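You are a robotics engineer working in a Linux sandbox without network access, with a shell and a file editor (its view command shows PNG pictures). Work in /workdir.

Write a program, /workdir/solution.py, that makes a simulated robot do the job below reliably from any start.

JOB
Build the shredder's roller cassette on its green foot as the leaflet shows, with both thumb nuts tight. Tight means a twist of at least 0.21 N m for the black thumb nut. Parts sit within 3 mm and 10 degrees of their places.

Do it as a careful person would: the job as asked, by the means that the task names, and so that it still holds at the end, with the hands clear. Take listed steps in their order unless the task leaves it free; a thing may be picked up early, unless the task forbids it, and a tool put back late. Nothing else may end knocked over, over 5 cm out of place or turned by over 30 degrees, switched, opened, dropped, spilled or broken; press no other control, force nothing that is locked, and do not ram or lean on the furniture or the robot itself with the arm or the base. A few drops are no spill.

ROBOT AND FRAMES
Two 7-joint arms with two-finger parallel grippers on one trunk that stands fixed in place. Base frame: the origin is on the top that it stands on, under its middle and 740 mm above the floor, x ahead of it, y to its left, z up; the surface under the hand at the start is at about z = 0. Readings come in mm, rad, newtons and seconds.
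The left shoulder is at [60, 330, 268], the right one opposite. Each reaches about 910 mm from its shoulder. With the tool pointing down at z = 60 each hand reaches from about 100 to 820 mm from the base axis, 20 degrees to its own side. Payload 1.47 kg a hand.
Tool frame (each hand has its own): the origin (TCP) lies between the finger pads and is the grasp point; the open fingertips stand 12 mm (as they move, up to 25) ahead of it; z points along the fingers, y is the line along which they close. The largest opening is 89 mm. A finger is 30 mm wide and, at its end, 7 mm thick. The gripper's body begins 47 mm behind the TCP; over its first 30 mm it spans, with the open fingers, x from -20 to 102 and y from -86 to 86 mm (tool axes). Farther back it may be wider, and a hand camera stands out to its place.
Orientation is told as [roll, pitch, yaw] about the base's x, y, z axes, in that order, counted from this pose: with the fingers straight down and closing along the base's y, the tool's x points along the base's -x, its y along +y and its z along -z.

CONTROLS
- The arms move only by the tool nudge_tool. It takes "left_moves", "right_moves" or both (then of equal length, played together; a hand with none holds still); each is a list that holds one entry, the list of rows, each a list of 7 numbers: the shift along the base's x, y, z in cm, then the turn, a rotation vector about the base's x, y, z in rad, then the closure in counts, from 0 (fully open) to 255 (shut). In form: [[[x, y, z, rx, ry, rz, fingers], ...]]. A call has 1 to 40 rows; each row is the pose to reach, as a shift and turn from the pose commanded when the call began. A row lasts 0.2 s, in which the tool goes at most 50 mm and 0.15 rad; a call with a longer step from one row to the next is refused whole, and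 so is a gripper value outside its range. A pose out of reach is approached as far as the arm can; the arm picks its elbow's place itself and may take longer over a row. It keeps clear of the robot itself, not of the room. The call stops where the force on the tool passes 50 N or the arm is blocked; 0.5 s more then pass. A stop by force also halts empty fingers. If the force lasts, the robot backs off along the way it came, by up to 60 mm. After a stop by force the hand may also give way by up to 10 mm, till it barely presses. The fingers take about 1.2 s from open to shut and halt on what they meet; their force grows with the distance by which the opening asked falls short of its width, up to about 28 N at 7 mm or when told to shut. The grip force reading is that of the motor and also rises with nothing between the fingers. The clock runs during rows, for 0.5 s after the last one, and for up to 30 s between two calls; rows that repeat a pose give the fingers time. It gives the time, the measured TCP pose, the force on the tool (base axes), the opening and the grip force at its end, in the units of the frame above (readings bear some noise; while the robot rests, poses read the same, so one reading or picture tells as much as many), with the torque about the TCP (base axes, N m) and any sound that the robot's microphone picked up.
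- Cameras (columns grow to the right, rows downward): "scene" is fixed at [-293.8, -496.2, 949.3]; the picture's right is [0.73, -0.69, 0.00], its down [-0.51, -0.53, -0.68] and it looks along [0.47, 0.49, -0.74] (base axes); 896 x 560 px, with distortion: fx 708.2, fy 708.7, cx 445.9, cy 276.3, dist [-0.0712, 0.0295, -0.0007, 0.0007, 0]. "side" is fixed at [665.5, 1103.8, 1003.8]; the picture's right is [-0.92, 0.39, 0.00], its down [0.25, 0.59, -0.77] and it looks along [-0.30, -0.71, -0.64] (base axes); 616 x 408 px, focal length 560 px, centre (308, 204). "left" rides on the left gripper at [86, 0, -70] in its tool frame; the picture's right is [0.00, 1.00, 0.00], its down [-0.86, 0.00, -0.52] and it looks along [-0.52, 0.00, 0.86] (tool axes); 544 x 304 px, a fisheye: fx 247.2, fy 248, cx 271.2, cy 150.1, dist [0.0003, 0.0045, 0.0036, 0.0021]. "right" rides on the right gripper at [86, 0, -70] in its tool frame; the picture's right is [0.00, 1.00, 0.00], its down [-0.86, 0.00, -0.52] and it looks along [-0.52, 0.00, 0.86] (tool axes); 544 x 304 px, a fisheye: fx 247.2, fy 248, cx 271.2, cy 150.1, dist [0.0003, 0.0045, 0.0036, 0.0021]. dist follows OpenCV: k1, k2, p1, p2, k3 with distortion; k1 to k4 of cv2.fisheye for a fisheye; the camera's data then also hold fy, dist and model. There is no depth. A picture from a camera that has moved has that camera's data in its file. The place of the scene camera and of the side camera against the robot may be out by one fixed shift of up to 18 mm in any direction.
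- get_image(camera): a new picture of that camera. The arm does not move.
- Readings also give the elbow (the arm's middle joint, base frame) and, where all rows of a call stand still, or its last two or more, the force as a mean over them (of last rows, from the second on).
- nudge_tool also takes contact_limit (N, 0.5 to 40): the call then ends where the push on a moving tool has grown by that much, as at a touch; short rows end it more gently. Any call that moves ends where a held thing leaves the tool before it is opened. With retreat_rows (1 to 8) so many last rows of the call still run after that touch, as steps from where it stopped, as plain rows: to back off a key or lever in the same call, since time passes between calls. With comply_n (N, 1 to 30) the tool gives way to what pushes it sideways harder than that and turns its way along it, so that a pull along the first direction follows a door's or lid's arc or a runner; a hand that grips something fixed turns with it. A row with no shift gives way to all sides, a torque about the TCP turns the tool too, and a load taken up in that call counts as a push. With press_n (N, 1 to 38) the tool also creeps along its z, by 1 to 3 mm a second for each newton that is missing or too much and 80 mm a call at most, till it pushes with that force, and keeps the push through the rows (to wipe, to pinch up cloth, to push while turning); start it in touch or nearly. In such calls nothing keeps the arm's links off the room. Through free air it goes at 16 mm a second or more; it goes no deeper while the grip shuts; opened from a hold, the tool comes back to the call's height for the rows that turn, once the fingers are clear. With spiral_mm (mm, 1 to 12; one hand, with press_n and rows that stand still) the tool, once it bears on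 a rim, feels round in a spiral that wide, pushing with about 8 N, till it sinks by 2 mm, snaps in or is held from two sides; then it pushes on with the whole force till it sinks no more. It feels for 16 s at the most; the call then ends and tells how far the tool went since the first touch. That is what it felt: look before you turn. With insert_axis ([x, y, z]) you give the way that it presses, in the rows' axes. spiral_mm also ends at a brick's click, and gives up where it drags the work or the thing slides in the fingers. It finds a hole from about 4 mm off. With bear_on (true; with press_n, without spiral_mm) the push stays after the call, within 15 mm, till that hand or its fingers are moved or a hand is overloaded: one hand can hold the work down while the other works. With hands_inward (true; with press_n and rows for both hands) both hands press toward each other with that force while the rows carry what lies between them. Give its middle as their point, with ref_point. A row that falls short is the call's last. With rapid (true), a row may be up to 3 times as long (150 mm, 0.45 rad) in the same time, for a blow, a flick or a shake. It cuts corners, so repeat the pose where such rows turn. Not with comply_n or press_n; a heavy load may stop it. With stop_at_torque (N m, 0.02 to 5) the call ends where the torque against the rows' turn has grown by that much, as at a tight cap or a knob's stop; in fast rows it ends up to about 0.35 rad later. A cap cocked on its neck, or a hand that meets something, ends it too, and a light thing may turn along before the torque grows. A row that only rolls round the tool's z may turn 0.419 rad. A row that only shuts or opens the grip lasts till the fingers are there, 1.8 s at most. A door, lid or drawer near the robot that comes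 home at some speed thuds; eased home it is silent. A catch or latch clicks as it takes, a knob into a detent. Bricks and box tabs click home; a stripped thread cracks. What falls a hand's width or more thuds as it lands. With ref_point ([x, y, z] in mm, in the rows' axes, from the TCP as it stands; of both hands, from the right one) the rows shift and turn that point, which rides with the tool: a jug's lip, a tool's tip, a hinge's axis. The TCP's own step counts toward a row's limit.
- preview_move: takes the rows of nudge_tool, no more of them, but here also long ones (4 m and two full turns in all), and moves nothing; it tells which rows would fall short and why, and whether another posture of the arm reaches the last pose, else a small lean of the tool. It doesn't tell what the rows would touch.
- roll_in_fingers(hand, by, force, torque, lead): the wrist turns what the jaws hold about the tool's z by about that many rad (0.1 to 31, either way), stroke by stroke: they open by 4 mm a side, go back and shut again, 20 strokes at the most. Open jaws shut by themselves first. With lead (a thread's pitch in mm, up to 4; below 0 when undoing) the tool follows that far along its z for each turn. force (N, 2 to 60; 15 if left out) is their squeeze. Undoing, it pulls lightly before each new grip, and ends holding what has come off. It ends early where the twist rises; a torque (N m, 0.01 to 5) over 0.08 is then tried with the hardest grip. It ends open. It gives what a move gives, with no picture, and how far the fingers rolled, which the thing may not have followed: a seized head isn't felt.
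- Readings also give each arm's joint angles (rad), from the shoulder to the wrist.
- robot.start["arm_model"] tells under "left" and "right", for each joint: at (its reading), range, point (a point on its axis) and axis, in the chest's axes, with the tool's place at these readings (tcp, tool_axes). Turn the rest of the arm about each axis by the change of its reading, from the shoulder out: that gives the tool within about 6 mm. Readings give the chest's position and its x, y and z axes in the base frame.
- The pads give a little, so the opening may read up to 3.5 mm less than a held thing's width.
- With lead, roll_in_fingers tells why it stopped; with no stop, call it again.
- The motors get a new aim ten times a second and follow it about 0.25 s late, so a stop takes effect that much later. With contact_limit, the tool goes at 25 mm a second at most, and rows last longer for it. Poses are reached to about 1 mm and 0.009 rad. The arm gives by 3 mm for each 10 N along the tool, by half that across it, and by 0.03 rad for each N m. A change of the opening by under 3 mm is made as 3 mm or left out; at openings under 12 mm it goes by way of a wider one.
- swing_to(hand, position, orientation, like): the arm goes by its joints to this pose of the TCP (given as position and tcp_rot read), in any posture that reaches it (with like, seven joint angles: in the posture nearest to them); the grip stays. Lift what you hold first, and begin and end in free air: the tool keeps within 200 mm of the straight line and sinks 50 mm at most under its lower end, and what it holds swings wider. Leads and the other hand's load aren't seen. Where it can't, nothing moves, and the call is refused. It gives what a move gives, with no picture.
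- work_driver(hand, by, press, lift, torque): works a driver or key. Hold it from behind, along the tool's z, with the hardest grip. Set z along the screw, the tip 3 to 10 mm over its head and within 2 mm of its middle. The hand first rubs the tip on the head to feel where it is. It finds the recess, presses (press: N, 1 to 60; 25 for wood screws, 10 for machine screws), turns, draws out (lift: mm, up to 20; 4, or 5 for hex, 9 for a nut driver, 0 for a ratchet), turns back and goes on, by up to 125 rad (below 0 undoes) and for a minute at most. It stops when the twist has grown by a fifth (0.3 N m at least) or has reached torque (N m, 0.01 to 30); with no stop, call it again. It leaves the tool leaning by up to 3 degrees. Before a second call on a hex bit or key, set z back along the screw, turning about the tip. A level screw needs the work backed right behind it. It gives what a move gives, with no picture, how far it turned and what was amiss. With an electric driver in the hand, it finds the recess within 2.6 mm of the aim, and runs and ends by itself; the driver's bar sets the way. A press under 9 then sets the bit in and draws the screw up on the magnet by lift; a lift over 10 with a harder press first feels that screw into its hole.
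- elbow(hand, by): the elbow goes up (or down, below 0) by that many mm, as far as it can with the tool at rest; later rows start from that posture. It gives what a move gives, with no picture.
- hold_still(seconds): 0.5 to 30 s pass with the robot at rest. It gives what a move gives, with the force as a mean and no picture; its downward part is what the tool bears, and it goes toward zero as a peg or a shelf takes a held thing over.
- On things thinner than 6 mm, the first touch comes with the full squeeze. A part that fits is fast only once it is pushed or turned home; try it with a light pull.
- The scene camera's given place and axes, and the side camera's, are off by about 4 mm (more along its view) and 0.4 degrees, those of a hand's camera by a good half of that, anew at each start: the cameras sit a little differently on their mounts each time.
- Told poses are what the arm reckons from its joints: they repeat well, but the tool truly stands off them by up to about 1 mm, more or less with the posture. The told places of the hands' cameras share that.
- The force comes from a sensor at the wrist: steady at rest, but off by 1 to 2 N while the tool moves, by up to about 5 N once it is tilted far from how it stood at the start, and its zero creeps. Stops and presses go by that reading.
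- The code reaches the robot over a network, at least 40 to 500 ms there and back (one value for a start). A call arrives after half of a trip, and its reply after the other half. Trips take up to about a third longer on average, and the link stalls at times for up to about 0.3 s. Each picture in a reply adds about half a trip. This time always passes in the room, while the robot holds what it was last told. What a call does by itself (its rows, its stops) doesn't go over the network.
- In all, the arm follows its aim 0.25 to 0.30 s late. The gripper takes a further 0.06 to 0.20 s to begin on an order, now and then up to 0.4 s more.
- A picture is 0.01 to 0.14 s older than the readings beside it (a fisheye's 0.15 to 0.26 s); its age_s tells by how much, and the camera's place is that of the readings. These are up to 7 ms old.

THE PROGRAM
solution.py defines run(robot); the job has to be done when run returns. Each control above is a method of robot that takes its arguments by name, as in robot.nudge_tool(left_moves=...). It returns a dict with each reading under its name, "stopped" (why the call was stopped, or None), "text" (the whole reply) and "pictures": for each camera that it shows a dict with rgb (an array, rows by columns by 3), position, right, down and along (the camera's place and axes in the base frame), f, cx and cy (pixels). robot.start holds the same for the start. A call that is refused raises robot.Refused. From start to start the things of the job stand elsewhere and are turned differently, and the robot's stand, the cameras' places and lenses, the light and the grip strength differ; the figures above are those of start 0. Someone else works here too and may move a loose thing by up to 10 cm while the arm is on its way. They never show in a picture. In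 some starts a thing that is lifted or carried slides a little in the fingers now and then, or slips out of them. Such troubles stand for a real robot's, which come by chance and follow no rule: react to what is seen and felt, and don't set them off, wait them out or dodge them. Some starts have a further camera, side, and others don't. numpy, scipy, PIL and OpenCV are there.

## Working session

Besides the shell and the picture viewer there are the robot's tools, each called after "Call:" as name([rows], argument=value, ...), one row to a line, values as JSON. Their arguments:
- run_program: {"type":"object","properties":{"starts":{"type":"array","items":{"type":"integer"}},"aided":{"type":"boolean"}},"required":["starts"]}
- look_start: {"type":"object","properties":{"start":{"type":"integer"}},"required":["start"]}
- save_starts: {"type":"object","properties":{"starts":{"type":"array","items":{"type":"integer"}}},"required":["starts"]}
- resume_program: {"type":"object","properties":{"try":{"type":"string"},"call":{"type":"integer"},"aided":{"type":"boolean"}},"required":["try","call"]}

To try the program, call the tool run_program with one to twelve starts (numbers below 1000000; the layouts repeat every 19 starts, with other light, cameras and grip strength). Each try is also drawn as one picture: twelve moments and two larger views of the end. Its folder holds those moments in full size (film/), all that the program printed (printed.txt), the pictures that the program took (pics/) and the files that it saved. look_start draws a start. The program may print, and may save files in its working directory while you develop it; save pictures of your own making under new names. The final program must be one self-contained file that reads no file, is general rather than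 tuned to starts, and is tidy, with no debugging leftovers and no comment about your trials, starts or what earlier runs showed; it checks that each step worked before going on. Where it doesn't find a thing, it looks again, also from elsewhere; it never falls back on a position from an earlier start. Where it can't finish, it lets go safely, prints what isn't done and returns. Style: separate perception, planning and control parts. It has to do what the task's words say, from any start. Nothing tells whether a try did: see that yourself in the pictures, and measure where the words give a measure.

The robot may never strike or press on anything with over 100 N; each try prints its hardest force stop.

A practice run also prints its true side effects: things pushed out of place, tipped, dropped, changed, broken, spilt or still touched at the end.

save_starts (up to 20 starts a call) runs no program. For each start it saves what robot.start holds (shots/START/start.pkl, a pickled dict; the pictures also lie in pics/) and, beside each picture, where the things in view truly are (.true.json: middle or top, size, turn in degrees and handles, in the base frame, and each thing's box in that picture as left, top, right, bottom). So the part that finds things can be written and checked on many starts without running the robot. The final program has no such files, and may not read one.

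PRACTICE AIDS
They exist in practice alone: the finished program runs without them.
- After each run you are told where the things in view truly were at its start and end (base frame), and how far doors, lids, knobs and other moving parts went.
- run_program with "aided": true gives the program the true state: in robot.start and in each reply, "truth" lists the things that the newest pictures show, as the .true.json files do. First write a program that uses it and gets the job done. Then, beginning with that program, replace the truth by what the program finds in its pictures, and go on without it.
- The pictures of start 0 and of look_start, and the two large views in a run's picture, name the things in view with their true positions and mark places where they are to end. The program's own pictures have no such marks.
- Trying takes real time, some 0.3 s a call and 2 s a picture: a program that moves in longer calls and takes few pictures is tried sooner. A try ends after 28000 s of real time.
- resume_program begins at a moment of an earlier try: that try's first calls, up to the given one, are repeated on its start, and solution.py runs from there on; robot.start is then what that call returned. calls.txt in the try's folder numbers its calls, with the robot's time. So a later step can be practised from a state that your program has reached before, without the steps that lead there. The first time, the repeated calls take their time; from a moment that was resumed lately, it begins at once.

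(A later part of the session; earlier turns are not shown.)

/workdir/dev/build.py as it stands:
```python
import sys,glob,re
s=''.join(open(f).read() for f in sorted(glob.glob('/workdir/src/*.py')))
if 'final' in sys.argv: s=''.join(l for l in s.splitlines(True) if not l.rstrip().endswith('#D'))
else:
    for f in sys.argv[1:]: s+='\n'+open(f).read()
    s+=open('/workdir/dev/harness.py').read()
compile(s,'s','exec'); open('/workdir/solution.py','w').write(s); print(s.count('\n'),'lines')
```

Call:
run_program(starts=[49,48,1,2,3,8], aided=true)

```text
start 49: the program ran to its end; ended at 967 s after 480 calls; force stops 0; side effects: none; picture: runs/049_start49/film.png
truly, at the start (base frame, mm): cream gear middle [271.0, -39.0, 6.0], turned 114.0 degrees; cream gear middle [135.0, -163.0, 6.0], turned 34.0 degrees; black gear cover middle [175.0, -514.0, 4.0], turned 28.0 degrees; ribbed steel ring middle [139.0, -5.0, 6.0], turned 100.0 degrees; blue spacer middle [487.0, -200.0, 6.0], turned -95.0 degrees; ribbed steel ring middle [457.0, -347.0, 6.0], turned -172.0 degrees; blue spacer middle [180.0, -266.0, 6.0], turned 87.0 degrees; ribbed steel ring middle [235.0, 66.0, 6.0], turned 78.0 degrees; blue spacer middle [337.0, -616.0, 6.0], turned -77.0 degrees; ribbed steel ring middle [367.0, 69.0, 6.0], turned -13.0 degrees; blue spacer middle [280.0, -677.0, 6.0], turned 103.0 degrees; ribbed steel ring middle [612.0, 40.0, 6.0], turned -172.0 degrees; blue spacer middle [167.0, -347.0, 6.0], turned 34.0 degrees; green end plate middle [459.0, -592.0, 5.0], turned -108.0 degrees; bronze bush middle [334.0, -505.0, 9.0], turned -150.0 degrees; bronze bush middle [442.0, -38.0, 9.0], turned 74.0 degrees
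truly, at the end (base frame, mm): cream gear middle [271.0, -39.0, 6.0], turned 114.0 degrees; cream gear middle [135.0, -163.0, 6.0], turned 34.0 degrees; black gear cover middle [175.0, -514.0, 4.0], turned 28.0 degrees; ribbed steel ring middle [139.0, -5.0, 6.0], turned 100.0 degrees; blue spacer middle [487.0, -200.0, 6.0], turned -95.0 degrees; ribbed steel ring middle [457.0, -347.0, 6.0], turned -172.0 degrees; blue spacer middle [180.0, -266.0, 6.0], turned 87.0 degrees; ribbed steel ring middle [235.0, 66.0, 6.0], turned 78.0 degrees; blue spacer middle [337.0, -616.0, 6.0], turned -77.0 degrees; ribbed steel ring middle [367.0, 69.0, 6.0], turned -13.0 degrees; blue spacer middle [280.0, -677.0, 6.0], turned 103.0 degrees; ribbed steel ring middle [612.0, 40.0, 6.0], turned -172.0 degrees; blue spacer middle [167.0, -347.0, 6.0], turned 34.0 degrees; green end plate middle [330.0, -250.0, 101.0], turned -90.0 degrees; bronze bush middle [330.0, -272.0, 106.0], turned -72.0 degrees; bronze bush middle [330.0, -228.0, 106.0], turned -45.0 degrees
A thumb nut is tightened to 0.30 N m.
A bush has left its seat.
A bush has left its seat.
A thumb nut is tightened to 0.30 N m.
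The cassette is built and both thumb nuts are tight.
sim 966 s, real 781 s, cpu 55 s, 480 calls, 97 pics

start 48: the program ran to its end; ended at 927 s after 504 calls; force stops 0; side effects: none; picture: runs/049_start48/film.png
truly, at the start (base frame, mm): cream gear middle [151.0, 70.0, 6.0], turned 124.0 degrees; cream gear middle [229.0, 359.0, 6.0], turned 5.0 degrees; black gear cover middle [201.0, -104.0, 4.0], turned -119.0 degrees; ribbed steel ring middle [155.0, 205.0, 6.0], turned 115.0 degrees; blue spacer middle [219.0, -277.0, 6.0], turned 132.0 degrees; ribbed steel ring middle [338.0, 331.0, 6.0], turned -165.0 degrees; blue spacer middle [378.0, 248.0, 6.0], turned 159.0 degrees; ribbed steel ring middle [448.0, 239.0, 6.0], turned -72.0 degrees; blue spacer middle [235.0, -342.0, 6.0], turned -123.0 degrees; ribbed steel ring middle [301.0, 465.0, 6.0], turned -144.0 degrees; blue spacer middle [380.0, 83.0, 6.0], turned -116.0 degrees; ribbed steel ring middle [171.0, 528.0, 6.0], turned 152.0 degrees; blue spacer middle [327.0, -134.0, 6.0], turned -85.0 degrees; green end plate middle [410.0, -173.0, 5.0], turned 75.0 degrees; bronze bush middle [412.0, 148.0, 9.0], turned -176.0 degrees; bronze bush middle [474.0, 49.0, 9.0], turned 146.0 degrees
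truly, at the end (base frame, mm): cream gear middle [151.0, 70.0, 6.0], turned 124.0 degrees; cream gear middle [229.0, 359.0, 6.0], turned 5.0 degrees; black gear cover middle [201.0, -104.0, 4.0], turned -119.0 degrees; ribbed steel ring middle [155.0, 205.0, 6.0], turned 115.0 degrees; blue spacer middle [219.0, -277.0, 6.0], turned 132.0 degrees; ribbed steel ring middle [338.0, 331.0, 6.0], turned -165.0 degrees; blue spacer middle [378.0, 248.0, 6.0], turned 159.0 degrees; ribbed steel ring middle [448.0, 239.0, 6.0], turned -72.0 degrees; blue spacer middle [235.0, -342.0, 6.0], turned -123.0 degrees; ribbed steel ring middle [301.0, 465.0, 6.0], turned -144.0 degrees; blue spacer middle [380.0, 83.0, 6.0], turned -116.0 degrees; ribbed steel ring middle [171.0, 528.0, 6.0], turned 152.0 degrees; blue spacer middle [327.0, -134.0, 6.0], turned -85.0 degrees; green end plate middle [280.0, 150.0, 101.0], turned 90.0 degrees; bronze bush middle [280.0, 172.0, 106.0], turned 92.0 degrees; bronze bush middle [280.0, 128.0, 106.0], turned 133.0 degrees
A thumb nut is tightened to 0.30 N m.
A bush has left its seat.
A bush has left its seat.
A thumb nut is tightened to 0.30 N m.
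The cassette is built and both thumb nuts are tight.
sim 927 s, real 732 s, cpu 53 s, 504 calls, 104 pics

start 1: the program ran to its end; ended at 438 s after 232 calls; force stops 0; side effects: none; picture: runs/049_start1/film.png
truly, at the start (base frame, mm): cream gear middle [376.0, 214.0, 6.0], turned 78.0 degrees; cream gear middle [242.0, 281.0, 6.0], turned -6.0 degrees; black gear cover middle [361.0, -234.0, 4.0], turned 51.0 degrees; ribbed steel ring middle [339.0, 303.0, 6.0], turned 16.0 degrees; blue spacer middle [508.0, -23.0, 6.0], turned 115.0 degrees; ribbed steel ring middle [415.0, 55.0, 6.0], turned -178.0 degrees; blue spacer middle [287.0, -94.0, 6.0], turned 172.0 degrees; ribbed steel ring middle [266.0, 394.0, 6.0], turned -53.0 degrees; blue spacer middle [384.0, -73.0, 6.0], turned -112.0 degrees; ribbed steel ring middle [214.0, 158.0, 6.0], turned 73.0 degrees; blue spacer middle [495.0, -206.0, 6.0], turned -100.0 degrees; ribbed steel ring middle [428.0, 306.0, 6.0], turned 82.0 degrees; blue spacer middle [229.0, -161.0, 6.0], turned -25.0 degrees; green end plate middle [304.0, -457.0, 5.0], turned 105.0 degrees; bronze bush middle [447.0, 469.0, 9.0], turned 170.0 degrees; bronze bush middle [232.0, 64.0, 9.0], turned -48.0 degrees
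truly, at the end (base frame, mm): cream gear middle [376.0, 214.0, 6.0], turned 78.0 degrees; cream gear middle [242.0, 281.0, 6.0], turned -6.0 degrees; black gear cover middle [361.0, -234.0, 4.0], turned 51.0 degrees; ribbed steel ring middle [339.0, 303.0, 6.0], turned 16.0 degrees; blue spacer middle [508.0, -23.0, 6.0], turned 115.0 degrees; ribbed steel ring middle [415.0, 55.0, 6.0], turned -178.0 degrees; blue spacer middle [287.0, -94.0, 6.0], turned 172.0 degrees; ribbed steel ring middle [266.0, 394.0, 6.0], turned -53.0 degrees; blue spacer middle [384.0, -73.0, 6.0], turned -112.0 degrees; ribbed steel ring middle [214.0, 158.0, 6.0], turned 73.0 degrees; blue spacer middle [495.0, -206.0, 6.0], turned -100.0 degrees; ribbed steel ring middle [428.0, 306.0, 6.0], turned 82.0 degrees; blue spacer middle [229.0, -161.0, 6.0], turned -25.0 degrees; green end plate middle [330.0, 50.0, 101.0], turned 90.0 degrees; bronze bush middle [420.0, 97.0, 12.0], turned 6.0 degrees; bronze bush middle [330.0, 28.0, 106.0], turned 54.0 degrees
Trying again, as the fingers missed the thumb nut.
A thumb nut is tightened to 0.30 N m.
Not done, as the left hand did not get where it was sent (stopped in row 1 (left hand): the held thing left the tool; the commanded pose is now the measured one). Still to be fitted: thumb nut.
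sim 438 s, real 362 s, cpu 31 s, 232 calls, 47 pics

start 2: the program ran to its end; ended at 1207 s after 657 calls; force stops 0; side effects: none; picture: runs/049_start2/film.png
truly, at the start (base frame, mm): cream gear middle [215.0, 315.0, 6.0], turned 169.0 degrees; cream gear middle [192.0, 532.0, 6.0], turned -143.0 degrees; black gear cover middle [120.0, -93.0, 4.0], turned -91.0 degrees; ribbed steel ring middle [104.0, 484.0, 6.0], turned 30.0 degrees; blue spacer middle [228.0, -161.0, 6.0], turned -35.0 degrees; ribbed steel ring middle [348.0, 302.0, 6.0], turned 157.0 degrees; blue spacer middle [399.0, 64.0, 6.0], turned 70.0 degrees; ribbed steel ring middle [401.0, 499.0, 6.0], turned -55.0 degrees; blue spacer middle [233.0, -352.0, 6.0], turned 145.0 degrees; ribbed steel ring middle [394.0, 412.0, 6.0], turned 90.0 degrees; blue spacer middle [276.0, -106.0, 6.0], turned 168.0 degrees; ribbed steel ring middle [197.0, 161.0, 6.0], turned 45.0 degrees; blue spacer middle [510.0, -163.0, 6.0], turned -90.0 degrees; green end plate middle [377.0, -162.0, 5.0], turned -87.0 degrees; bronze bush middle [248.0, -19.0, 9.0], turned 105.0 degrees; bronze bush middle [203.0, -13.0, 9.0], turned 71.0 degrees
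truly, at the end (base frame, mm): cream gear middle [215.0, 315.0, 6.0], turned 169.0 degrees; cream gear middle [192.0, 532.0, 6.0], turned -143.0 degrees; black gear cover middle [120.0, -93.0, 4.0], turned -91.0 degrees; ribbed steel ring middle [104.0, 484.0, 6.0], turned 30.0 degrees; blue spacer middle [228.0, -161.0, 6.0], turned -35.0 degrees; ribbed steel ring middle [348.0, 302.0, 6.0], turned 157.0 degrees; blue spacer middle [399.0, 64.0, 6.0], turned 70.0 degrees; ribbed steel ring middle [401.0, 499.0, 6.0], turned -55.0 degrees; blue spacer middle [233.0, -352.0, 6.0], turned 145.0 degrees; ribbed steel ring middle [394.0, 412.0, 6.0], turned 90.0 degrees; blue spacer middle [276.0, -106.0, 6.0], turned 168.0 degrees; ribbed steel ring middle [197.0, 161.0, 6.0], turned 45.0 degrees; blue spacer middle [510.0, -163.0, 6.0], turned -90.0 degrees; green end plate middle [280.0, 100.0, 101.0], turned -90.0 degrees; bronze bush middle [280.0, 78.0, 106.0], turned -4.0 degrees; bronze bush middle [280.0, 122.0, 106.0], turned -32.0 degrees
A thumb nut is tightened to 0.27 N m.
A bush has left its seat.
A bush has left its seat.
A thumb nut is tightened to 0.25 N m.
The cassette is built and both thumb nuts are tight.
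sim 1207 s, real 995 s, cpu 83 s, 657 calls, 141 pics

start 3: the program ran to its end; ended at 1469 s after 756 calls; force stops 0; side effects: none; picture: runs/049_start3/film.png
truly, at the start (base frame, mm): cream gear middle [241.0, 199.0, 6.0], turned -145.0 degrees; cream gear middle [296.0, 406.0, 6.0], turned 98.0 degrees; black gear cover middle [359.0, -282.0, 4.0], turned -101.0 degrees; ribbed steel ring middle [286.0, 486.0, 6.0], turned -93.0 degrees; blue spacer middle [102.0, -208.0, 6.0], turned 49.0 degrees; ribbed steel ring middle [418.0, 227.0, 6.0], turned 43.0 degrees; blue spacer middle [162.0, -107.0, 6.0], turned 89.0 degrees; ribbed steel ring middle [99.0, 193.0, 6.0], turned -136.0 degrees; blue spacer middle [391.0, -133.0, 6.0], turned 28.0 degrees; ribbed steel ring middle [448.0, 396.0, 6.0], turned -78.0 degrees; blue spacer middle [163.0, 42.0, 6.0], turned -80.0 degrees; ribbed steel ring middle [607.0, 295.0, 6.0], turned -102.0 degrees; blue spacer middle [425.0, -18.0, 6.0], turned -156.0 degrees; green end plate middle [511.0, -323.0, 5.0], turned -96.0 degrees; bronze bush middle [192.0, 303.0, 9.0], turned 106.0 degrees; bronze bush middle [478.0, 19.0, 9.0], turned -37.0 degrees
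truly, at the end (base frame, mm): cream gear middle [241.0, 199.0, 6.0], turned -145.0 degrees; cream gear middle [296.0, 406.0, 6.0], turned 98.0 degrees; black gear cover middle [359.0, -282.0, 4.0], turned -101.0 degrees; ribbed steel ring middle [286.0, 486.0, 6.0], turned -93.0 degrees; blue spacer middle [102.0, -208.0, 6.0], turned 49.0 degrees; ribbed steel ring middle [418.0, 227.0, 6.0], turned 43.0 degrees; blue spacer middle [162.0, -107.0, 6.0], turned 89.0 degrees; ribbed steel ring middle [99.0, 193.0, 6.0], turned -136.0 degrees; blue spacer middle [391.0, -133.0, 6.0], turned 28.0 degrees; ribbed steel ring middle [448.0, 396.0, 6.0], turned -78.0 degrees; blue spacer middle [163.0, 42.0, 6.0], turned -80.0 degrees; ribbed steel ring middle [607.0, 295.0, 6.0], turned -102.0 degrees; blue spacer middle [425.0, -18.0, 6.0], turned -156.0 degrees; green end plate middle [330.0, 50.0, 101.0], turned -90.0 degrees; bronze bush middle [330.0, 72.0, 106.0], turned 146.0 degrees; bronze bush middle [330.0, 28.0, 106.0], turned -12.0 degrees
A thumb nut is tightened to 0.24 N m.
A bush has left its seat.
A bush has left its seat.
Trying again, as the fingers did not get down to the bush.
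Trying again, as the fingers missed the bush.
Trying again, as the bush left the fingers.
Trying again, as the fingers missed the bush.
A thumb nut is tightened to 0.25 N m.
The cassette is built and both thumb nuts are tight.
sim 1469 s, real 1227 s, cpu 84 s, 756 calls, 154 pics

start 8: the program ran to its end; ended at 1009 s after 523 calls; force stops 0; side effects: none; picture: runs/049_start8/film.png
truly, at the start (base frame, mm): cream gear middle [463.0, 191.0, 6.0], turned -17.0 degrees; cream gear middle [258.0, 331.0, 6.0], turned -110.0 degrees; black gear cover middle [313.0, -122.0, 4.0], turned -95.0 degrees; ribbed steel ring middle [127.0, 435.0, 6.0], turned -91.0 degrees; blue spacer middle [179.0, 0.0, 6.0], turned -78.0 degrees; ribbed steel ring middle [210.0, 113.0, 6.0], turned 114.0 degrees; blue spacer middle [449.0, 12.0, 6.0], turned 81.0 degrees; ribbed steel ring middle [358.0, 297.0, 6.0], turned -107.0 degrees; blue spacer middle [125.0, 21.0, 6.0], turned 21.0 degrees; ribbed steel ring middle [313.0, 438.0, 6.0], turned -107.0 degrees; blue spacer middle [523.0, -32.0, 6.0], turned 80.0 degrees; ribbed steel ring middle [467.0, 351.0, 6.0], turned 17.0 degrees; blue spacer middle [333.0, -256.0, 6.0], turned 46.0 degrees; green end plate middle [562.0, -165.0, 5.0], turned 90.0 degrees; bronze bush middle [252.0, 205.0, 9.0], turned -148.0 degrees; bronze bush middle [516.0, 477.0, 9.0], turned 89.0 degrees
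truly, at the end (base frame, mm): cream gear middle [463.0, 191.0, 6.0], turned -17.0 degrees; cream gear middle [258.0, 331.0, 6.0], turned -110.0 degrees; black gear cover middle [313.0, -122.0, 4.0], turned -95.0 degrees; ribbed steel ring middle [127.0, 435.0, 6.0], turned -91.0 degrees; blue spacer middle [179.0, 0.0, 6.0], turned -78.0 degrees; ribbed steel ring middle [210.0, 113.0, 6.0], turned 114.0 degrees; blue spacer middle [449.0, 12.0, 6.0], turned 81.0 degrees; ribbed steel ring middle [358.0, 297.0, 6.0], turned -107.0 degrees; blue spacer middle [125.0, 21.0, 6.0], turned 21.0 degrees; ribbed steel ring middle [313.0, 438.0, 6.0], turned -107.0 degrees; blue spacer middle [523.0, -32.0, 6.0], turned 80.0 degrees; ribbed steel ring middle [467.0, 351.0, 6.0], turned 17.0 degrees; blue spacer middle [333.0, -256.0, 6.0], turned 46.0 degrees; green end plate middle [330.0, 100.0, 101.0], turned 90.0 degrees; bronze bush middle [330.0, 78.0, 106.0], turned -89.0 degrees; bronze bush middle [330.0, 122.0, 106.0], turned 21.0 degrees
Trying again, as the fingers missed the thumb nut.
A thumb nut is tightened to 0.30 N m.
A bush has left its seat.
A bush has left its seat.
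A thumb nut is tightened to 0.30 N m.
The cassette is built and both thumb nuts are tight.
sim 1008 s, real 775 s, cpu 62 s, 523 calls, 101 pics
```

```bash
cd /workdir && python3 dev/build.py
```

```text
1900 lines
```

Call:
run_program(starts=[45,51,52,53,54,55,56,57,58,59,60,61], aided=true)

```text
start 45: the program ran to its end; ended at 1093 s after 520 calls; force stops 0; side effects: none; picture: runs/050_start45/film.png
truly, at the start (base frame, mm): cream gear middle [447.0, 406.0, 6.0], turned 132.0 degrees; cream gear middle [652.0, 267.0, 6.0], turned 133.0 degrees; black gear cover middle [11.0, 174.0, 4.0], turned 141.0 degrees; ribbed steel ring middle [488.0, 582.0, 6.0], turned 61.0 degrees; blue spacer middle [56.0, -101.0, 6.0], turned -13.0 degrees; ribbed steel ring middle [312.0, 534.0, 6.0], turned -35.0 degrees; blue spacer middle [218.0, 295.0, 6.0], turned 121.0 degrees; ribbed steel ring middle [610.0, 395.0, 6.0], turned 94.0 degrees; blue spacer middle [158.0, 166.0, 6.0], turned -92.0 degrees; ribbed steel ring middle [642.0, 553.0, 6.0], turned -98.0 degrees; blue spacer middle [200.0, 119.0, 6.0], turned -63.0 degrees; ribbed steel ring middle [283.0, 351.0, 6.0], turned 160.0 degrees; blue spacer middle [131.0, -2.0, 6.0], turned 134.0 degrees; green end plate middle [240.0, -176.0, 5.0], turned -44.0 degrees; bronze bush middle [559.0, 442.0, 9.0], turned 121.0 degrees; bronze bush middle [371.0, 387.0, 9.0], turned 166.0 degrees
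truly, at the end (base frame, mm): cream gear middle [355.0, 242.0, 24.0], turned 45.0 degrees; cream gear middle [324.0, 211.0, 24.0], turned 56.0 degrees; black gear cover middle [340.0, 226.0, 35.0], turned 45.0 degrees; ribbed steel ring middle [355.0, 242.0, 45.0], turned -15.0 degrees; blue spacer middle [324.0, 210.0, 89.0], turned 91.0 degrees; ribbed steel ring middle [355.0, 242.0, 67.0], turned -138.0 degrees; blue spacer middle [355.0, 242.0, 78.0], turned 75.0 degrees; ribbed steel ring middle [324.0, 211.0, 56.0], turned 56.0 degrees; blue spacer middle [355.0, 242.0, 56.0], turned -108.0 degrees; ribbed steel ring middle [355.0, 242.0, 89.0], turned -135.0 degrees; blue spacer middle [324.0, 211.0, 45.0], turned -96.0 degrees; ribbed steel ring middle [324.0, 211.0, 78.0], turned 115.0 degrees; blue spacer middle [324.0, 210.0, 67.0], turned 122.0 degrees; green end plate middle [339.0, 226.0, 101.0], turned -135.0 degrees; bronze bush middle [355.0, 242.0, 106.0], turned 46.0 degrees; bronze bush middle [324.0, 211.0, 106.0], turned 76.0 degrees
A thumb nut is tightened to 0.30 N m.
A thumb nut is tightened to 0.30 N m.
The cassette is built and both thumb nuts are tight.
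sim 1093 s, real 1119 s, cpu 63 s, 520 calls, 83 pics

start 51: the program ran to its end; ended at 1164 s after 578 calls; force stops 0; side effects: none; picture: runs/050_start51/film.png
truly, at the start (base frame, mm): cream gear middle [446.0, 66.0, 6.0], turned -172.0 degrees; cream gear middle [152.0, 454.0, 6.0], turned -161.0 degrees; black gear cover middle [111.0, -73.0, 4.0], turned 94.0 degrees; ribbed steel ring middle [304.0, 293.0, 6.0], turned -122.0 degrees; blue spacer middle [510.0, -372.0, 6.0], turned 26.0 degrees; ribbed steel ring middle [219.0, 150.0, 6.0], turned -20.0 degrees; blue spacer middle [324.0, -330.0, 6.0], turned -68.0 degrees; ribbed steel ring middle [230.0, 26.0, 6.0], turned 136.0 degrees; blue spacer middle [517.0, -184.0, 6.0], turned -60.0 degrees; ribbed steel ring middle [353.0, 538.0, 6.0], turned 81.0 degrees; blue spacer middle [433.0, 133.0, 6.0], turned 148.0 degrees; ribbed steel ring middle [517.0, 359.0, 6.0], turned -77.0 degrees; blue spacer middle [290.0, -128.0, 6.0], turned 86.0 degrees; green end plate middle [448.0, -187.0, 5.0], turned 86.0 degrees; bronze bush middle [278.0, 440.0, 9.0], turned -170.0 degrees; bronze bush middle [465.0, 210.0, 9.0], turned 54.0 degrees
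truly, at the end (base frame, mm): cream gear middle [330.0, 122.0, 24.0], turned -150.0 degrees; cream gear middle [330.0, 78.0, 24.0], turned 160.0 degrees; black gear cover middle [330.0, 100.0, 35.0], turned 90.0 degrees; ribbed steel ring middle [330.0, 78.0, 78.0], turned 161.0 degrees; blue spacer middle [330.0, 122.0, 78.0], turned 41.0 degrees; ribbed steel ring middle [330.0, 78.0, 56.0], turned -21.0 degrees; blue spacer middle [330.0, 122.0, 56.0], turned -53.0 degrees; ribbed steel ring middle [330.0, 122.0, 67.0], turned 152.0 degrees; blue spacer middle [330.0, 78.0, 89.0], turned 30.0 degrees; ribbed steel ring middle [330.0, 122.0, 45.0], turned 30.0 degrees; blue spacer middle [330.0, 78.0, 45.0], turned 104.0 degrees; ribbed steel ring middle [330.0, 122.0, 89.0], turned -91.0 degrees; blue spacer middle [330.0, 78.0, 67.0], turned 87.0 degrees; green end plate middle [330.0, 100.0, 101.0], turned 90.0 degrees; bronze bush middle [330.0, 78.0, 106.0], turned 146.0 degrees; bronze bush middle [330.0, 122.0, 106.0], turned 53.0 degrees
Trying again, as the fingers missed the spacer.
A thumb nut is tightened to 0.30 N m.
A thumb nut is tightened to 0.25 N m.
The cassette is built and both thumb nuts are tight.
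sim 1164 s, real 1182 s, cpu 62 s, 578 calls, 97 pics

start 52: the program ran to its end; ended at 1278 s after 626 calls; force stops 0; side effects: none; picture: runs/050_start52/film.png
truly, at the start (base frame, mm): cream gear middle [135.0, 202.0, 6.0], turned -95.0 degrees; cream gear middle [369.0, 450.0, 6.0], turned -138.0 degrees; black gear cover middle [313.0, -76.0, 4.0], turned -79.0 degrees; ribbed steel ring middle [483.0, 284.0, 6.0], turned -80.0 degrees; blue spacer middle [110.0, 38.0, 6.0], turned -177.0 degrees; ribbed steel ring middle [315.0, 325.0, 6.0], turned 44.0 degrees; blue spacer middle [167.0, 93.0, 6.0], turned 24.0 degrees; ribbed steel ring middle [252.0, 419.0, 6.0], turned 160.0 degrees; blue spacer middle [358.0, -296.0, 6.0], turned -88.0 degrees; ribbed steel ring middle [475.0, 550.0, 6.0], turned -144.0 degrees; blue spacer middle [134.0, -146.0, 6.0], turned 4.0 degrees; ribbed steel ring middle [484.0, 463.0, 6.0], turned -3.0 degrees; blue spacer middle [229.0, -246.0, 6.0], turned -173.0 degrees; green end plate middle [561.0, -140.0, 5.0], turned 24.0 degrees; bronze bush middle [249.0, 151.0, 9.0], turned 146.0 degrees; bronze bush middle [498.0, 375.0, 9.0], turned -12.0 degrees
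truly, at the end (base frame, mm): cream gear middle [330.0, 128.0, 24.0], turned -80.0 degrees; cream gear middle [330.0, 172.0, 24.0], turned 150.0 degrees; black gear cover middle [330.0, 150.0, 35.0], turned -90.0 degrees; ribbed steel ring middle [330.0, 128.0, 78.0], turned -20.0 degrees; blue spacer middle [330.0, 172.0, 78.0], turned -162.0 degrees; ribbed steel ring middle [330.0, 172.0, 67.0], turned -29.0 degrees; blue spacer middle [330.0, 128.0, 45.0], turned 26.0 degrees; ribbed steel ring middle [330.0, 172.0, 89.0], turned 90.0 degrees; blue spacer middle [330.0, 173.0, 56.0], turned -88.0 degrees; ribbed steel ring middle [330.0, 172.0, 45.0], turned -153.0 degrees; blue spacer middle [330.0, 128.0, 67.0], turned -2.0 degrees; ribbed steel ring middle [330.0, 128.0, 56.0], turned -19.0 degrees; blue spacer middle [330.0, 128.0, 89.0], turned -174.0 degrees; green end plate middle [330.0, 150.0, 101.0], turned 90.0 degrees; bronze bush middle [330.0, 128.0, 106.0], turned -137.0 degrees; bronze bush middle [330.0, 172.0, 106.0], turned -133.0 degrees
Trying again, as the fingers missed the gear.
A thumb nut is tightened to 0.27 N m.
A thumb nut is tightened to 0.25 N m.
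The cassette is built and both thumb nuts are tight.
sim 1278 s, real 1292 s, cpu 69 s, 626 calls, 100 pics

start 53: the program ran to its end; ended at 1166 s after 533 calls; force stops 0; side effects: none; picture: runs/050_start53/film.png
truly, at the start (base frame, mm): cream gear middle [278.0, -31.0, 6.0], turned 127.0 degrees; cream gear middle [222.0, 248.0, 6.0], turned 2.0 degrees; black gear cover middle [280.0, -162.0, 4.0], turned 13.0 degrees; ribbed steel ring middle [335.0, 538.0, 6.0], turned -18.0 degrees; blue spacer middle [492.0, -250.0, 6.0], turned -61.0 degrees; ribbed steel ring middle [197.0, 401.0, 6.0], turned 41.0 degrees; blue spacer middle [484.0, 70.0, 6.0], turned -6.0 degrees; ribbed steel ring middle [352.0, 395.0, 6.0], turned 113.0 degrees; blue spacer middle [216.0, 158.0, 6.0], turned -75.0 degrees; ribbed steel ring middle [470.0, 607.0, 6.0], turned -28.0 degrees; blue spacer middle [435.0, -71.0, 6.0], turned 84.0 degrees; ribbed steel ring middle [483.0, 413.0, 6.0], turned -108.0 degrees; blue spacer middle [496.0, -143.0, 6.0], turned -73.0 degrees; green end plate middle [400.0, 57.0, 5.0], turned 89.0 degrees; bronze bush middle [407.0, 304.0, 9.0], turned 96.0 degrees; bronze bush middle [417.0, 222.0, 9.0], turned 139.0 degrees
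truly, at the end (base frame, mm): cream gear middle [330.0, 172.0, 24.0], turned 90.0 degrees; cream gear middle [330.0, 128.0, 24.0], turned -20.0 degrees; black gear cover middle [330.0, 150.0, 35.0], turned 90.0 degrees; ribbed steel ring middle [330.0, 128.0, 78.0], turned -81.0 degrees; blue spacer middle [330.0, 128.0, 67.0], turned -61.0 degrees; ribbed steel ring middle [330.0, 172.0, 89.0], turned 30.0 degrees; blue spacer middle [330.0, 172.0, 78.0], turned 23.0 degrees; ribbed steel ring middle [330.0, 172.0, 45.0], turned 90.0 degrees; blue spacer middle [330.0, 172.0, 56.0], turned -76.0 degrees; ribbed steel ring middle [330.0, 172.0, 67.0], turned -92.0 degrees; blue spacer middle [330.0, 128.0, 45.0], turned 70.0 degrees; ribbed steel ring middle [330.0, 128.0, 56.0], turned -140.0 degrees; blue spacer middle [330.0, 128.0, 89.0], turned -73.0 degrees; green end plate middle [330.0, 150.0, 101.0], turned 90.0 degrees; bronze bush middle [330.0, 172.0, 106.0], turned 94.0 degrees; bronze bush middle [330.0, 128.0, 106.0], turned 48.0 degrees
A thumb nut is tightened to 0.24 N m.
A thumb nut is tightened to 0.27 N m.
The cassette is built and both thumb nuts are tight.
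sim 1166 s, real 1252 s, cpu 61 s, 533 calls, 85 pics

start 54: the program ran to its end; ended at 1370 s after 699 calls; force stops 0; side effects: none; picture: runs/050_start54/film.png
truly, at the start (base frame, mm): cream gear middle [137.0, 34.0, 6.0], turned 174.0 degrees; cream gear middle [168.0, 350.0, 6.0], turned 36.0 degrees; black gear cover middle [196.0, -297.0, 4.0], turned -73.0 degrees; ribbed steel ring middle [116.0, 476.0, 6.0], turned -121.0 degrees; blue spacer middle [452.0, -80.0, 6.0], turned -21.0 degrees; ribbed steel ring middle [322.0, 281.0, 6.0], turned 173.0 degrees; blue spacer middle [383.0, -93.0, 6.0], turned -23.0 degrees; ribbed steel ring middle [486.0, 418.0, 6.0], turned 166.0 degrees; blue spacer middle [244.0, -80.0, 6.0], turned 174.0 degrees; ribbed steel ring middle [307.0, 423.0, 6.0], turned 68.0 degrees; blue spacer middle [215.0, -142.0, 6.0], turned 17.0 degrees; ribbed steel ring middle [85.0, 168.0, 6.0], turned -34.0 degrees; blue spacer middle [374.0, -34.0, 6.0], turned 125.0 degrees; green end plate middle [417.0, -290.0, 5.0], turned 132.0 degrees; bronze bush middle [401.0, 145.0, 9.0], turned 77.0 degrees; bronze bush middle [356.0, 535.0, 9.0], turned -117.0 degrees
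truly, at the end (base frame, mm): cream gear middle [280.0, 122.0, 24.0], turned -150.0 degrees; cream gear middle [280.0, 78.0, 24.0], turned 40.0 degrees; black gear cover middle [280.0, 100.0, 35.0], turned -90.0 degrees; ribbed steel ring middle [280.0, 78.0, 78.0], turned 161.0 degrees; blue spacer middle [280.0, 78.0, 67.0], turned 11.0 degrees; ribbed steel ring middle [280.0, 78.0, 56.0], turned 40.0 degrees; blue spacer middle [279.0, 122.0, 56.0], turned -29.0 degrees; ribbed steel ring middle [280.0, 122.0, 45.0], turned 150.0 degrees; blue spacer middle [280.0, 78.0, 89.0], turned 159.0 degrees; ribbed steel ring middle [280.0, 122.0, 67.0], turned 30.0 degrees; blue spacer middle [281.0, 122.0, 78.0], turned 17.0 degrees; ribbed steel ring middle [280.0, 122.0, 89.0], turned -32.0 degrees; blue spacer middle [280.0, 78.0, 45.0], turned 125.0 degrees; green end plate middle [280.0, 100.0, 101.0], turned -90.0 degrees; bronze bush middle [280.0, 122.0, 106.0], turned 77.0 degrees; bronze bush middle [280.0, 78.0, 106.0], turned -170.0 degrees
Trying again, as the fingers missed the gear.
Trying again, as the left hand did not get where it was sent (stopped in row 12 (left hand): the held thing left the tool; the commanded pose is now the measured one).
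Trying again, as the left hand did not get where it was sent (stopped in row 7 (left hand): the held thing left the tool; the commanded pose is now the measured one).
Trying again, as the left hand did not get where it was sent (stopped in row 15 (left hand): the held thing left the tool; the commanded pose is now the measured one).
A thumb nut is tightened to 0.30 N m.
A thumb nut is tightened to 0.25 N m.
The cassette is built and both thumb nuts are tight.
sim 1370 s, real 1375 s, cpu 75 s, 699 calls, 119 pics

start 55: the program ran to its end; ended at 1289 s after 618 calls; force stops 0; side effects: none; picture: runs/050_start55/film.png
truly, at the start (base frame, mm): cream gear middle [445.0, 67.0, 6.0], turned -82.0 degrees; cream gear middle [379.0, 490.0, 6.0], turned 95.0 degrees; black gear cover middle [133.0, -93.0, 4.0], turned -119.0 degrees; ribbed steel ring middle [191.0, 224.0, 6.0], turned -161.0 degrees; blue spacer middle [404.0, 0.0, 6.0], turned 164.0 degrees; ribbed steel ring middle [186.0, 465.0, 6.0], turned 26.0 degrees; blue spacer middle [239.0, 85.0, 6.0], turned -148.0 degrees; ribbed steel ring middle [456.0, 386.0, 6.0], turned 163.0 degrees; blue spacer middle [385.0, -321.0, 6.0], turned -170.0 degrees; ribbed steel ring middle [279.0, 439.0, 6.0], turned 47.0 degrees; blue spacer middle [263.0, -141.0, 6.0], turned 74.0 degrees; ribbed steel ring middle [246.0, 342.0, 6.0], turned -73.0 degrees; blue spacer middle [374.0, -241.0, 6.0], turned -131.0 degrees; green end plate middle [504.0, -219.0, 5.0], turned -119.0 degrees; bronze bush middle [362.0, 312.0, 9.0], turned -61.0 degrees; bronze bush middle [443.0, 453.0, 9.0], turned -135.0 degrees
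truly, at the end (base frame, mm): cream gear middle [330.0, 172.0, 24.0], turned -91.0 degrees; cream gear middle [330.0, 128.0, 24.0], turned 40.0 degrees; black gear cover middle [330.0, 150.0, 35.0], turned -90.0 degrees; ribbed steel ring middle [330.0, 172.0, 89.0], turned -148.0 degrees; blue spacer middle [330.0, 128.0, 45.0], turned 156.0 degrees; ribbed steel ring middle [330.0, 172.0, 67.0], turned -30.0 degrees; blue spacer middle [329.0, 172.0, 56.0], turned -148.0 degrees; ribbed steel ring middle [330.0, 172.0, 45.0], turned 150.0 degrees; blue spacer middle [330.0, 128.0, 89.0], turned -140.0 degrees; ribbed steel ring middle [330.0, 128.0, 56.0], turned 39.0 degrees; blue spacer middle [330.0, 128.0, 67.0], turned 74.0 degrees; ribbed steel ring middle [330.0, 128.0, 78.0], turned 159.0 degrees; blue spacer middle [330.0, 172.0, 78.0], turned -132.0 degrees; green end plate middle [330.0, 150.0, 101.0], turned -90.0 degrees; bronze bush middle [330.0, 128.0, 106.0], turned -90.0 degrees; bronze bush middle [330.0, 172.0, 106.0], turned -134.0 degrees
Trying again, as the left hand did not get where it was sent (stopped in row 20 (left hand): the held thing left the tool; the commanded pose is now the measured one).
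A thumb nut is tightened to 0.27 N m.
Trying again, as the left hand did not get where it was sent (stopped in row 10 (left hand): the held thing left the tool; the commanded pose is now the measured one).
A thumb nut is tightened to 0.30 N m.
The cassette is built and both thumb nuts are tight.
sim 1289 s, real 1265 s, cpu 71 s, 618 calls, 107 pics

start 56: the program ran to its end; ended at 1237 s after 604 calls; force stops 0; side effects: none; picture: runs/050_start56/film.png
truly, at the start (base frame, mm): cream gear middle [435.0, 305.0, 6.0], turned 82.0 degrees; cream gear middle [201.0, 81.0, 6.0], turned 2.0 degrees; black gear cover middle [283.0, -321.0, 4.0], turned -95.0 degrees; ribbed steel ring middle [170.0, 392.0, 6.0], turned 114.0 degrees; blue spacer middle [518.0, 25.0, 6.0], turned -73.0 degrees; ribbed steel ring middle [348.0, 267.0, 6.0], turned 150.0 degrees; blue spacer middle [270.0, -186.0, 6.0], turned 139.0 degrees; ribbed steel ring middle [417.0, 68.0, 6.0], turned -91.0 degrees; blue spacer middle [247.0, -122.0, 6.0], turned 154.0 degrees; ribbed steel ring middle [552.0, 405.0, 6.0], turned -66.0 degrees; blue spacer middle [175.0, -159.0, 6.0], turned 5.0 degrees; ribbed steel ring middle [252.0, 233.0, 6.0], turned -114.0 degrees; blue spacer middle [409.0, -376.0, 6.0], turned -74.0 degrees; green end plate middle [437.0, -204.0, 5.0], turned 106.0 degrees; bronze bush middle [320.0, 426.0, 9.0], turned 170.0 degrees; bronze bush middle [517.0, -57.0, 9.0], turned -18.0 degrees
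truly, at the end (base frame, mm): cream gear middle [330.0, 28.0, 24.0], turned 101.0 degrees; cream gear middle [330.0, 72.0, 24.0], turned 30.0 degrees; black gear cover middle [330.0, 50.0, 35.0], turned -90.0 degrees; ribbed steel ring middle [330.0, 72.0, 89.0], turned 89.0 degrees; blue spacer middle [330.0, 28.0, 89.0], turned 13.0 degrees; ribbed steel ring middle [330.0, 72.0, 67.0], turned 91.0 degrees; blue spacer middle [330.0, 71.0, 56.0], turned 142.0 degrees; ribbed steel ring middle [330.0, 72.0, 45.0], turned -30.0 degrees; blue spacer middle [330.0, 28.0, 67.0], turned 154.0 degrees; ribbed steel ring middle [330.0, 28.0, 56.0], turned -139.0 degrees; blue spacer middle [330.0, 72.0, 78.0], turned -42.0 degrees; ribbed steel ring middle [330.0, 28.0, 78.0], turned -82.0 degrees; blue spacer middle [330.0, 28.0, 45.0], turned -61.0 degrees; green end plate middle [330.0, 50.0, 101.0], turned 90.0 degrees; bronze bush middle [330.0, 72.0, 106.0], turned 140.0 degrees; bronze bush middle [330.0, 28.0, 106.0], turned -40.0 degrees
A thumb nut is tightened to 0.30 N m.
A thumb nut is tightened to 0.25 N m.
The cassette is built and both thumb nuts are tight.
sim 1237 s, real 1289 s, cpu 69 s, 604 calls, 99 pics

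start 57: the program ran to its end; ended at 1730 s after 786 calls; force stops 0; side effects: none; picture: runs/050_start57/film.png
truly, at the start (base frame, mm): cream gear middle [85.0, 229.0, 6.0], turned -28.0 degrees; cream gear middle [221.0, 192.0, 6.0], turned 31.0 degrees; black gear cover middle [328.0, -205.0, 4.0], turned 63.0 degrees; ribbed steel ring middle [348.0, 259.0, 6.0], turned 106.0 degrees; blue spacer middle [406.0, -399.0, 6.0], turned 70.0 degrees; ribbed steel ring middle [490.0, 148.0, 6.0], turned -27.0 degrees; blue spacer middle [209.0, 62.0, 6.0], turned 166.0 degrees; ribbed steel ring middle [386.0, 449.0, 6.0], turned 128.0 degrees; blue spacer middle [498.0, -25.0, 6.0], turned 37.0 degrees; ribbed steel ring middle [318.0, 161.0, 6.0], turned 164.0 degrees; blue spacer middle [395.0, -346.0, 6.0], turned -3.0 degrees; ribbed steel ring middle [590.0, 296.0, 6.0], turned -157.0 degrees; blue spacer middle [184.0, -323.0, 6.0], turned -58.0 degrees; green end plate middle [555.0, -322.0, 5.0], turned -67.0 degrees; bronze bush middle [248.0, 7.0, 9.0], turned 155.0 degrees; bronze bush middle [503.0, 242.0, 9.0], turned 34.0 degrees
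truly, at the end (base frame, mm): cream gear middle [330.0, -22.0, 24.0], turned -80.0 degrees; cream gear middle [330.0, 22.0, 24.0], turned 89.0 degrees; black gear cover middle [330.0, 0.0, 35.0], turned 90.0 degrees; ribbed steel ring middle [330.0, 22.0, 45.0], turned 88.0 degrees; blue spacer middle [330.0, -22.0, 67.0], turned 85.0 degrees; ribbed steel ring middle [330.0, -22.0, 78.0], turned 40.0 degrees; blue spacer middle [329.0, -22.0, 45.0], turned 168.0 degrees; ribbed steel ring middle [330.0, -22.0, 56.0], turned 98.0 degrees; blue spacer middle [330.0, 22.0, 78.0], turned 127.0 degrees; ribbed steel ring middle [330.0, 22.0, 67.0], turned 92.0 degrees; blue spacer middle [330.0, 23.0, 56.0], turned -1.0 degrees; ribbed steel ring middle [330.0, 22.0, 89.0], turned 29.0 degrees; blue spacer middle [330.0, -23.0, 89.0], turned -42.0 degrees; green end plate middle [330.0, 0.0, 101.0], turned -90.0 degrees; bronze bush middle [330.0, -22.0, 106.0], turned -132.0 degrees; bronze bush middle [330.0, 22.0, 106.0], turned 33.0 degrees
Trying again, as the left hand did not get where it was sent (stopped in row 15 (left hand): the held thing left the tool; the commanded pose is now the measured one).
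Trying again, as the fingers missed the gear.
Trying again, as the right hand did not get where it was sent (stopped in row 9 (right hand): the held thing left the tool; the commanded pose is now the measured one).
Trying again, as the right hand did not get where it was sent (stopped in row 6 (right hand): the held thing left the tool; the commanded pose is now the measured one).
A thumb nut is tightened to 0.25 N m.
Trying again, as the right hand did not get where it was sent (stopped in row 10 (right hand): the held thing left the tool; the commanded pose is now the measured one).
A thumb nut is tightened to 0.24 N m.
The cassette is built and both thumb nuts are tight.
sim 1730 s, real 1661 s, cpu 84 s, 786 calls, 141 pics

start 58: the program ran to its end; ended at 1231 s after 569 calls; force stops 0; side effects: none; picture: runs/050_start58/film.png
truly, at the start (base frame, mm): cream gear middle [376.0, 214.0, 6.0], turned 78.0 degrees; cream gear middle [242.0, 281.0, 6.0], turned -6.0 degrees; black gear cover middle [361.0, -235.0, 4.0], turned 51.0 degrees; ribbed steel ring middle [339.0, 303.0, 6.0], turned 16.0 degrees; blue spacer middle [508.0, -23.0, 6.0], turned 115.0 degrees; ribbed steel ring middle [415.0, 55.0, 6.0], turned -178.0 degrees; blue spacer middle [287.0, -94.0, 6.0], turned 172.0 degrees; ribbed steel ring middle [267.0, 394.0, 6.0], turned -53.0 degrees; blue spacer middle [384.0, -74.0, 6.0], turned -112.0 degrees; ribbed steel ring middle [214.0, 158.0, 6.0], turned 73.0 degrees; blue spacer middle [495.0, -207.0, 6.0], turned -100.0 degrees; ribbed steel ring middle [428.0, 306.0, 6.0], turned 82.0 degrees; blue spacer middle [229.0, -161.0, 6.0], turned -25.0 degrees; green end plate middle [304.0, -457.0, 5.0],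 turned 105.0 degrees; bronze bush middle [448.0, 469.0, 9.0], turned 170.0 degrees; bronze bush middle [232.0, 64.0, 9.0], turned -48.0 degrees
truly, at the end (base frame, mm): cream gear middle [330.0, 72.0, 24.0], turned 90.0 degrees; cream gear middle [330.0, 28.0, 24.0], turned -20.0 degrees; black gear cover middle [330.0, 50.0, 35.0], turned 90.0 degrees; ribbed steel ring middle [330.0, 72.0, 45.0], turned -91.0 degrees; blue spacer middle [330.0, 28.0, 89.0], turned 93.0 degrees; ribbed steel ring middle [330.0, 72.0, 67.0], turned -90.0 degrees; blue spacer middle [330.0, 28.0, 45.0], turned -158.0 degrees; ribbed steel ring middle [330.0, 72.0, 89.0], turned -91.0 degrees; blue spacer middle [330.0, 72.0, 78.0], turned -157.0 degrees; ribbed steel ring middle [330.0, 28.0, 78.0], turned 102.0 degrees; blue spacer middle [331.0, 28.0, 67.0], turned -102.0 degrees; ribbed steel ring middle [330.0, 28.0, 56.0], turned 99.0 degrees; blue spacer middle [330.0, 71.0, 56.0], turned -10.0 degrees; green end plate middle [330.0, 50.0, 101.0], turned 90.0 degrees; bronze bush middle [330.0, 72.0, 106.0], turned 138.0 degrees; bronze bush middle [330.0, 28.0, 106.0], turned 11.0 degrees
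Trying again, as the fingers did not get down to the gear cover.
A thumb nut is tightened to 0.30 N m.
A thumb nut is tightened to 0.25 N m.
The cassette is built and both thumb nuts are tight.
sim 1231 s, real 1298 s, cpu 68 s, 569 calls, 93 pics

start 59: the program ran to its end; ended at 1437 s after 629 calls; force stops 0; side effects: none; picture: runs/050_start59/film.png
truly, at the start (base frame, mm): cream gear middle [215.0, 315.0, 6.0], turned 169.0 degrees; cream gear middle [192.0, 532.0, 6.0], turned -143.0 degrees; black gear cover middle [120.0, -93.0, 4.0], turned -91.0 degrees; ribbed steel ring middle [104.0, 484.0, 6.0], turned 30.0 degrees; blue spacer middle [228.0, -161.0, 6.0], turned -35.0 degrees; ribbed steel ring middle [348.0, 302.0, 6.0], turned 157.0 degrees; blue spacer middle [399.0, 64.0, 6.0], turned 70.0 degrees; ribbed steel ring middle [401.0, 499.0, 6.0], turned -55.0 degrees; blue spacer middle [233.0, -352.0, 6.0], turned 145.0 degrees; ribbed steel ring middle [394.0, 412.0, 6.0], turned 90.0 degrees; blue spacer middle [276.0, -106.0, 6.0], turned 168.0 degrees; ribbed steel ring middle [197.0, 161.0, 6.0], turned 45.0 degrees; blue spacer middle [510.0, -163.0, 6.0], turned -90.0 degrees; green end plate middle [377.0, -162.0, 5.0], turned -87.0 degrees; bronze bush middle [248.0, -19.0, 9.0], turned 105.0 degrees; bronze bush middle [203.0, -13.0, 9.0], turned 71.0 degrees
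truly, at the end (base frame, mm): cream gear middle [280.0, 78.0, 24.0], turned 160.0 degrees; cream gear middle [280.0, 122.0, 24.0], turned 149.0 degrees; black gear cover middle [280.0, 100.0, 35.0], turned -90.0 degrees; blue spacer middle [280.0, 78.0, 67.0], turned -35.0 degrees; ribbed steel ring middle [280.0, 122.0, 67.0], turned 152.0 degrees; blue spacer middle [280.0, 78.0, 45.0], turned 71.0 degrees; ribbed steel ring middle [280.0, 78.0, 56.0], turned -80.0 degrees; ribbed steel ring middle [280.0, 122.0, 45.0], turned 87.0 degrees; blue spacer middle [280.0, 122.0, 56.0], turned -163.0 degrees; ribbed steel ring middle [280.0, 78.0, 78.0], turned 98.0 degrees; blue spacer middle [280.0, 122.0, 78.0], turned 79.0 degrees; green end plate middle [280.0, 100.0, 101.0], turned -90.0 degrees; bronze bush middle [280.0, 78.0, 106.0], turned 112.0 degrees; bronze bush middle [280.0, 122.0, 106.0], turned -48.0 degrees; black thumb nut middle [280.0, 175.0, 115.0], turned 145.0 degrees; black thumb nut middle [280.0, 25.0, 115.0], turned 173.0 degrees
A thumb nut is tightened to 0.24 N m.
A thumb nut is tightened to 0.25 N m.
The cassette is built and both thumb nuts are tight.
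sim 1437 s, real 1447 s, cpu 70 s, 629 calls, 102 pics

start 60: the program ran to its end; ended at 1492 s after 629 calls; force stops 0; side effects: none; picture: runs/050_start60/film.png
truly, at the start (base frame, mm): cream gear middle [241.0, 199.0, 6.0], turned -145.0 degrees; cream gear middle [296.0, 406.0, 6.0], turned 98.0 degrees; black gear cover middle [359.0, -282.0, 4.0], turned -101.0 degrees; ribbed steel ring middle [287.0, 486.0, 6.0], turned -93.0 degrees; blue spacer middle [102.0, -208.0, 6.0], turned 48.0 degrees; ribbed steel ring middle [418.0, 227.0, 6.0], turned 43.0 degrees; blue spacer middle [162.0, -107.0, 6.0], turned 89.0 degrees; ribbed steel ring middle [99.0, 193.0, 6.0], turned -136.0 degrees; blue spacer middle [391.0, -133.0, 6.0], turned 28.0 degrees; ribbed steel ring middle [449.0, 395.0, 6.0], turned -78.0 degrees; blue spacer middle [163.0, 42.0, 6.0], turned -80.0 degrees; ribbed steel ring middle [607.0, 295.0, 6.0], turned -102.0 degrees; blue spacer middle [425.0, -18.0, 6.0], turned -156.0 degrees; green end plate middle [511.0, -323.0, 5.0], turned -96.0 degrees; bronze bush middle [192.0, 303.0, 9.0], turned 106.0 degrees; bronze bush middle [478.0, 19.0, 9.0], turned -37.0 degrees
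truly, at the end (base frame, mm): cream gear middle [330.0, 28.0, 24.0], turned -140.0 degrees; cream gear middle [330.0, 72.0, 24.0], turned 90.0 degrees; black gear cover middle [330.0, 50.0, 35.0], turned -90.0 degrees; ribbed steel ring middle [330.0, 28.0, 78.0], turned -140.0 degrees; ribbed steel ring middle [330.0, 72.0, 45.0], turned 30.0 degrees; blue spacer middle [330.0, 72.0, 78.0], turned 89.0 degrees; ribbed steel ring middle [330.0, 72.0, 89.0], turned -88.0 degrees; blue spacer middle [330.0, 72.0, 56.0], turned 24.0 degrees; ribbed steel ring middle [330.0, 28.0, 56.0], turned -79.0 degrees; blue spacer middle [330.0, 28.0, 45.0], turned -54.0 degrees; ribbed steel ring middle [330.0, 72.0, 67.0], turned 92.0 degrees; blue spacer middle [330.0, 28.0, 67.0], turned -156.0 degrees; green end plate middle [330.0, 50.0, 101.0], turned -90.0 degrees; bronze bush middle [330.0, 28.0, 106.0], turned 78.0 degrees; bronze bush middle [330.0, 72.0, 106.0], turned -37.0 degrees; black thumb nut middle [330.0, 125.0, 115.0], turned -64.0 degrees
Trying again, as the fingers missed the ring.
Trying again, as the right hand did not get where it was sent (stopped in row 10 (right hand): the held thing left the tool; the commanded pose is now the measured one).
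A thumb nut is tightened to 0.30 N m.
A thumb nut is tightened to 0.27 N m.
The cassette is built and both thumb nuts are tight.
sim 1492 s, real 1450 s, cpu 66 s, 629 calls, 107 pics

start 61: the program ran to its end; ended at 1570 s after 634 calls; force stops 0; side effects: none; picture: runs/050_start61/film.png
truly, at the start (base frame, mm): cream gear middle [239.0, 254.0, 6.0], turned 128.0 degrees; cream gear middle [146.0, 211.0, 6.0], turned -18.0 degrees; black gear cover middle [193.0, -205.0, 4.0], turned -40.0 degrees; ribbed steel ring middle [167.0, 348.0, 6.0], turned -150.0 degrees; blue spacer middle [213.0, -400.0, 6.0], turned 78.0 degrees; ribbed steel ring middle [363.0, 214.0, 6.0], turned 33.0 degrees; blue spacer middle [477.0, 78.0, 6.0], turned 20.0 degrees; ribbed steel ring middle [224.0, 442.0, 6.0], turned -21.0 degrees; blue spacer middle [461.0, -121.0, 6.0], turned 178.0 degrees; ribbed steel ring middle [490.0, 375.0, 6.0], turned -95.0 degrees; blue spacer middle [213.0, -55.0, 6.0], turned 1.0 degrees; ribbed steel ring middle [481.0, 235.0, 6.0], turned -19.0 degrees; blue spacer middle [450.0, -255.0, 6.0], turned 43.0 degrees; green end plate middle [613.0, -162.0, 5.0], turned 127.0 degrees; bronze bush middle [423.0, 46.0, 9.0], turned -90.0 degrees; bronze bush middle [237.0, 69.0, 9.0], turned 101.0 degrees
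truly, at the end (base frame, mm): cream gear middle [330.0, 72.0, 24.0], turned 150.0 degrees; cream gear middle [330.0, 28.0, 24.0], turned 40.0 degrees; black gear cover middle [330.0, 50.0, 35.0], turned -90.0 degrees; ribbed steel ring middle [330.0, 72.0, 89.0], turned -150.0 degrees; ribbed steel ring middle [330.0, 72.0, 45.0], turned 31.0 degrees; blue spacer middle [330.0, 72.0, 78.0], turned 94.0 degrees; ribbed steel ring middle [330.0, 72.0, 67.0], turned -89.0 degrees; blue spacer middle [330.0, 29.0, 45.0], turned -162.0 degrees; ribbed steel ring middle [330.0, 28.0, 56.0], turned 40.0 degrees; blue spacer middle [330.0, 28.0, 67.0], turned 1.0 degrees; ribbed steel ring middle [330.0, 28.0, 78.0], turned 39.0 degrees; blue spacer middle [330.0, 72.0, 56.0], turned 46.0 degrees; green end plate middle [330.0, 50.0, 101.0], turned -90.0 degrees; bronze bush middle [330.0, 28.0, 106.0], turned -45.0 degrees; bronze bush middle [330.0, 72.0, 106.0], turned 41.0 degrees; black thumb nut middle [330.0, -25.0, 115.0], turned 68.0 degrees
Trying again, as the fingers missed the ring.
A thumb nut is tightened to 0.30 N m.
A thumb nut is tightened to 0.27 N m.
The cassette is built and both thumb nuts are tight.
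sim 1570 s, real 1455 s, cpu 70 s, 634 calls, 99 pics
```

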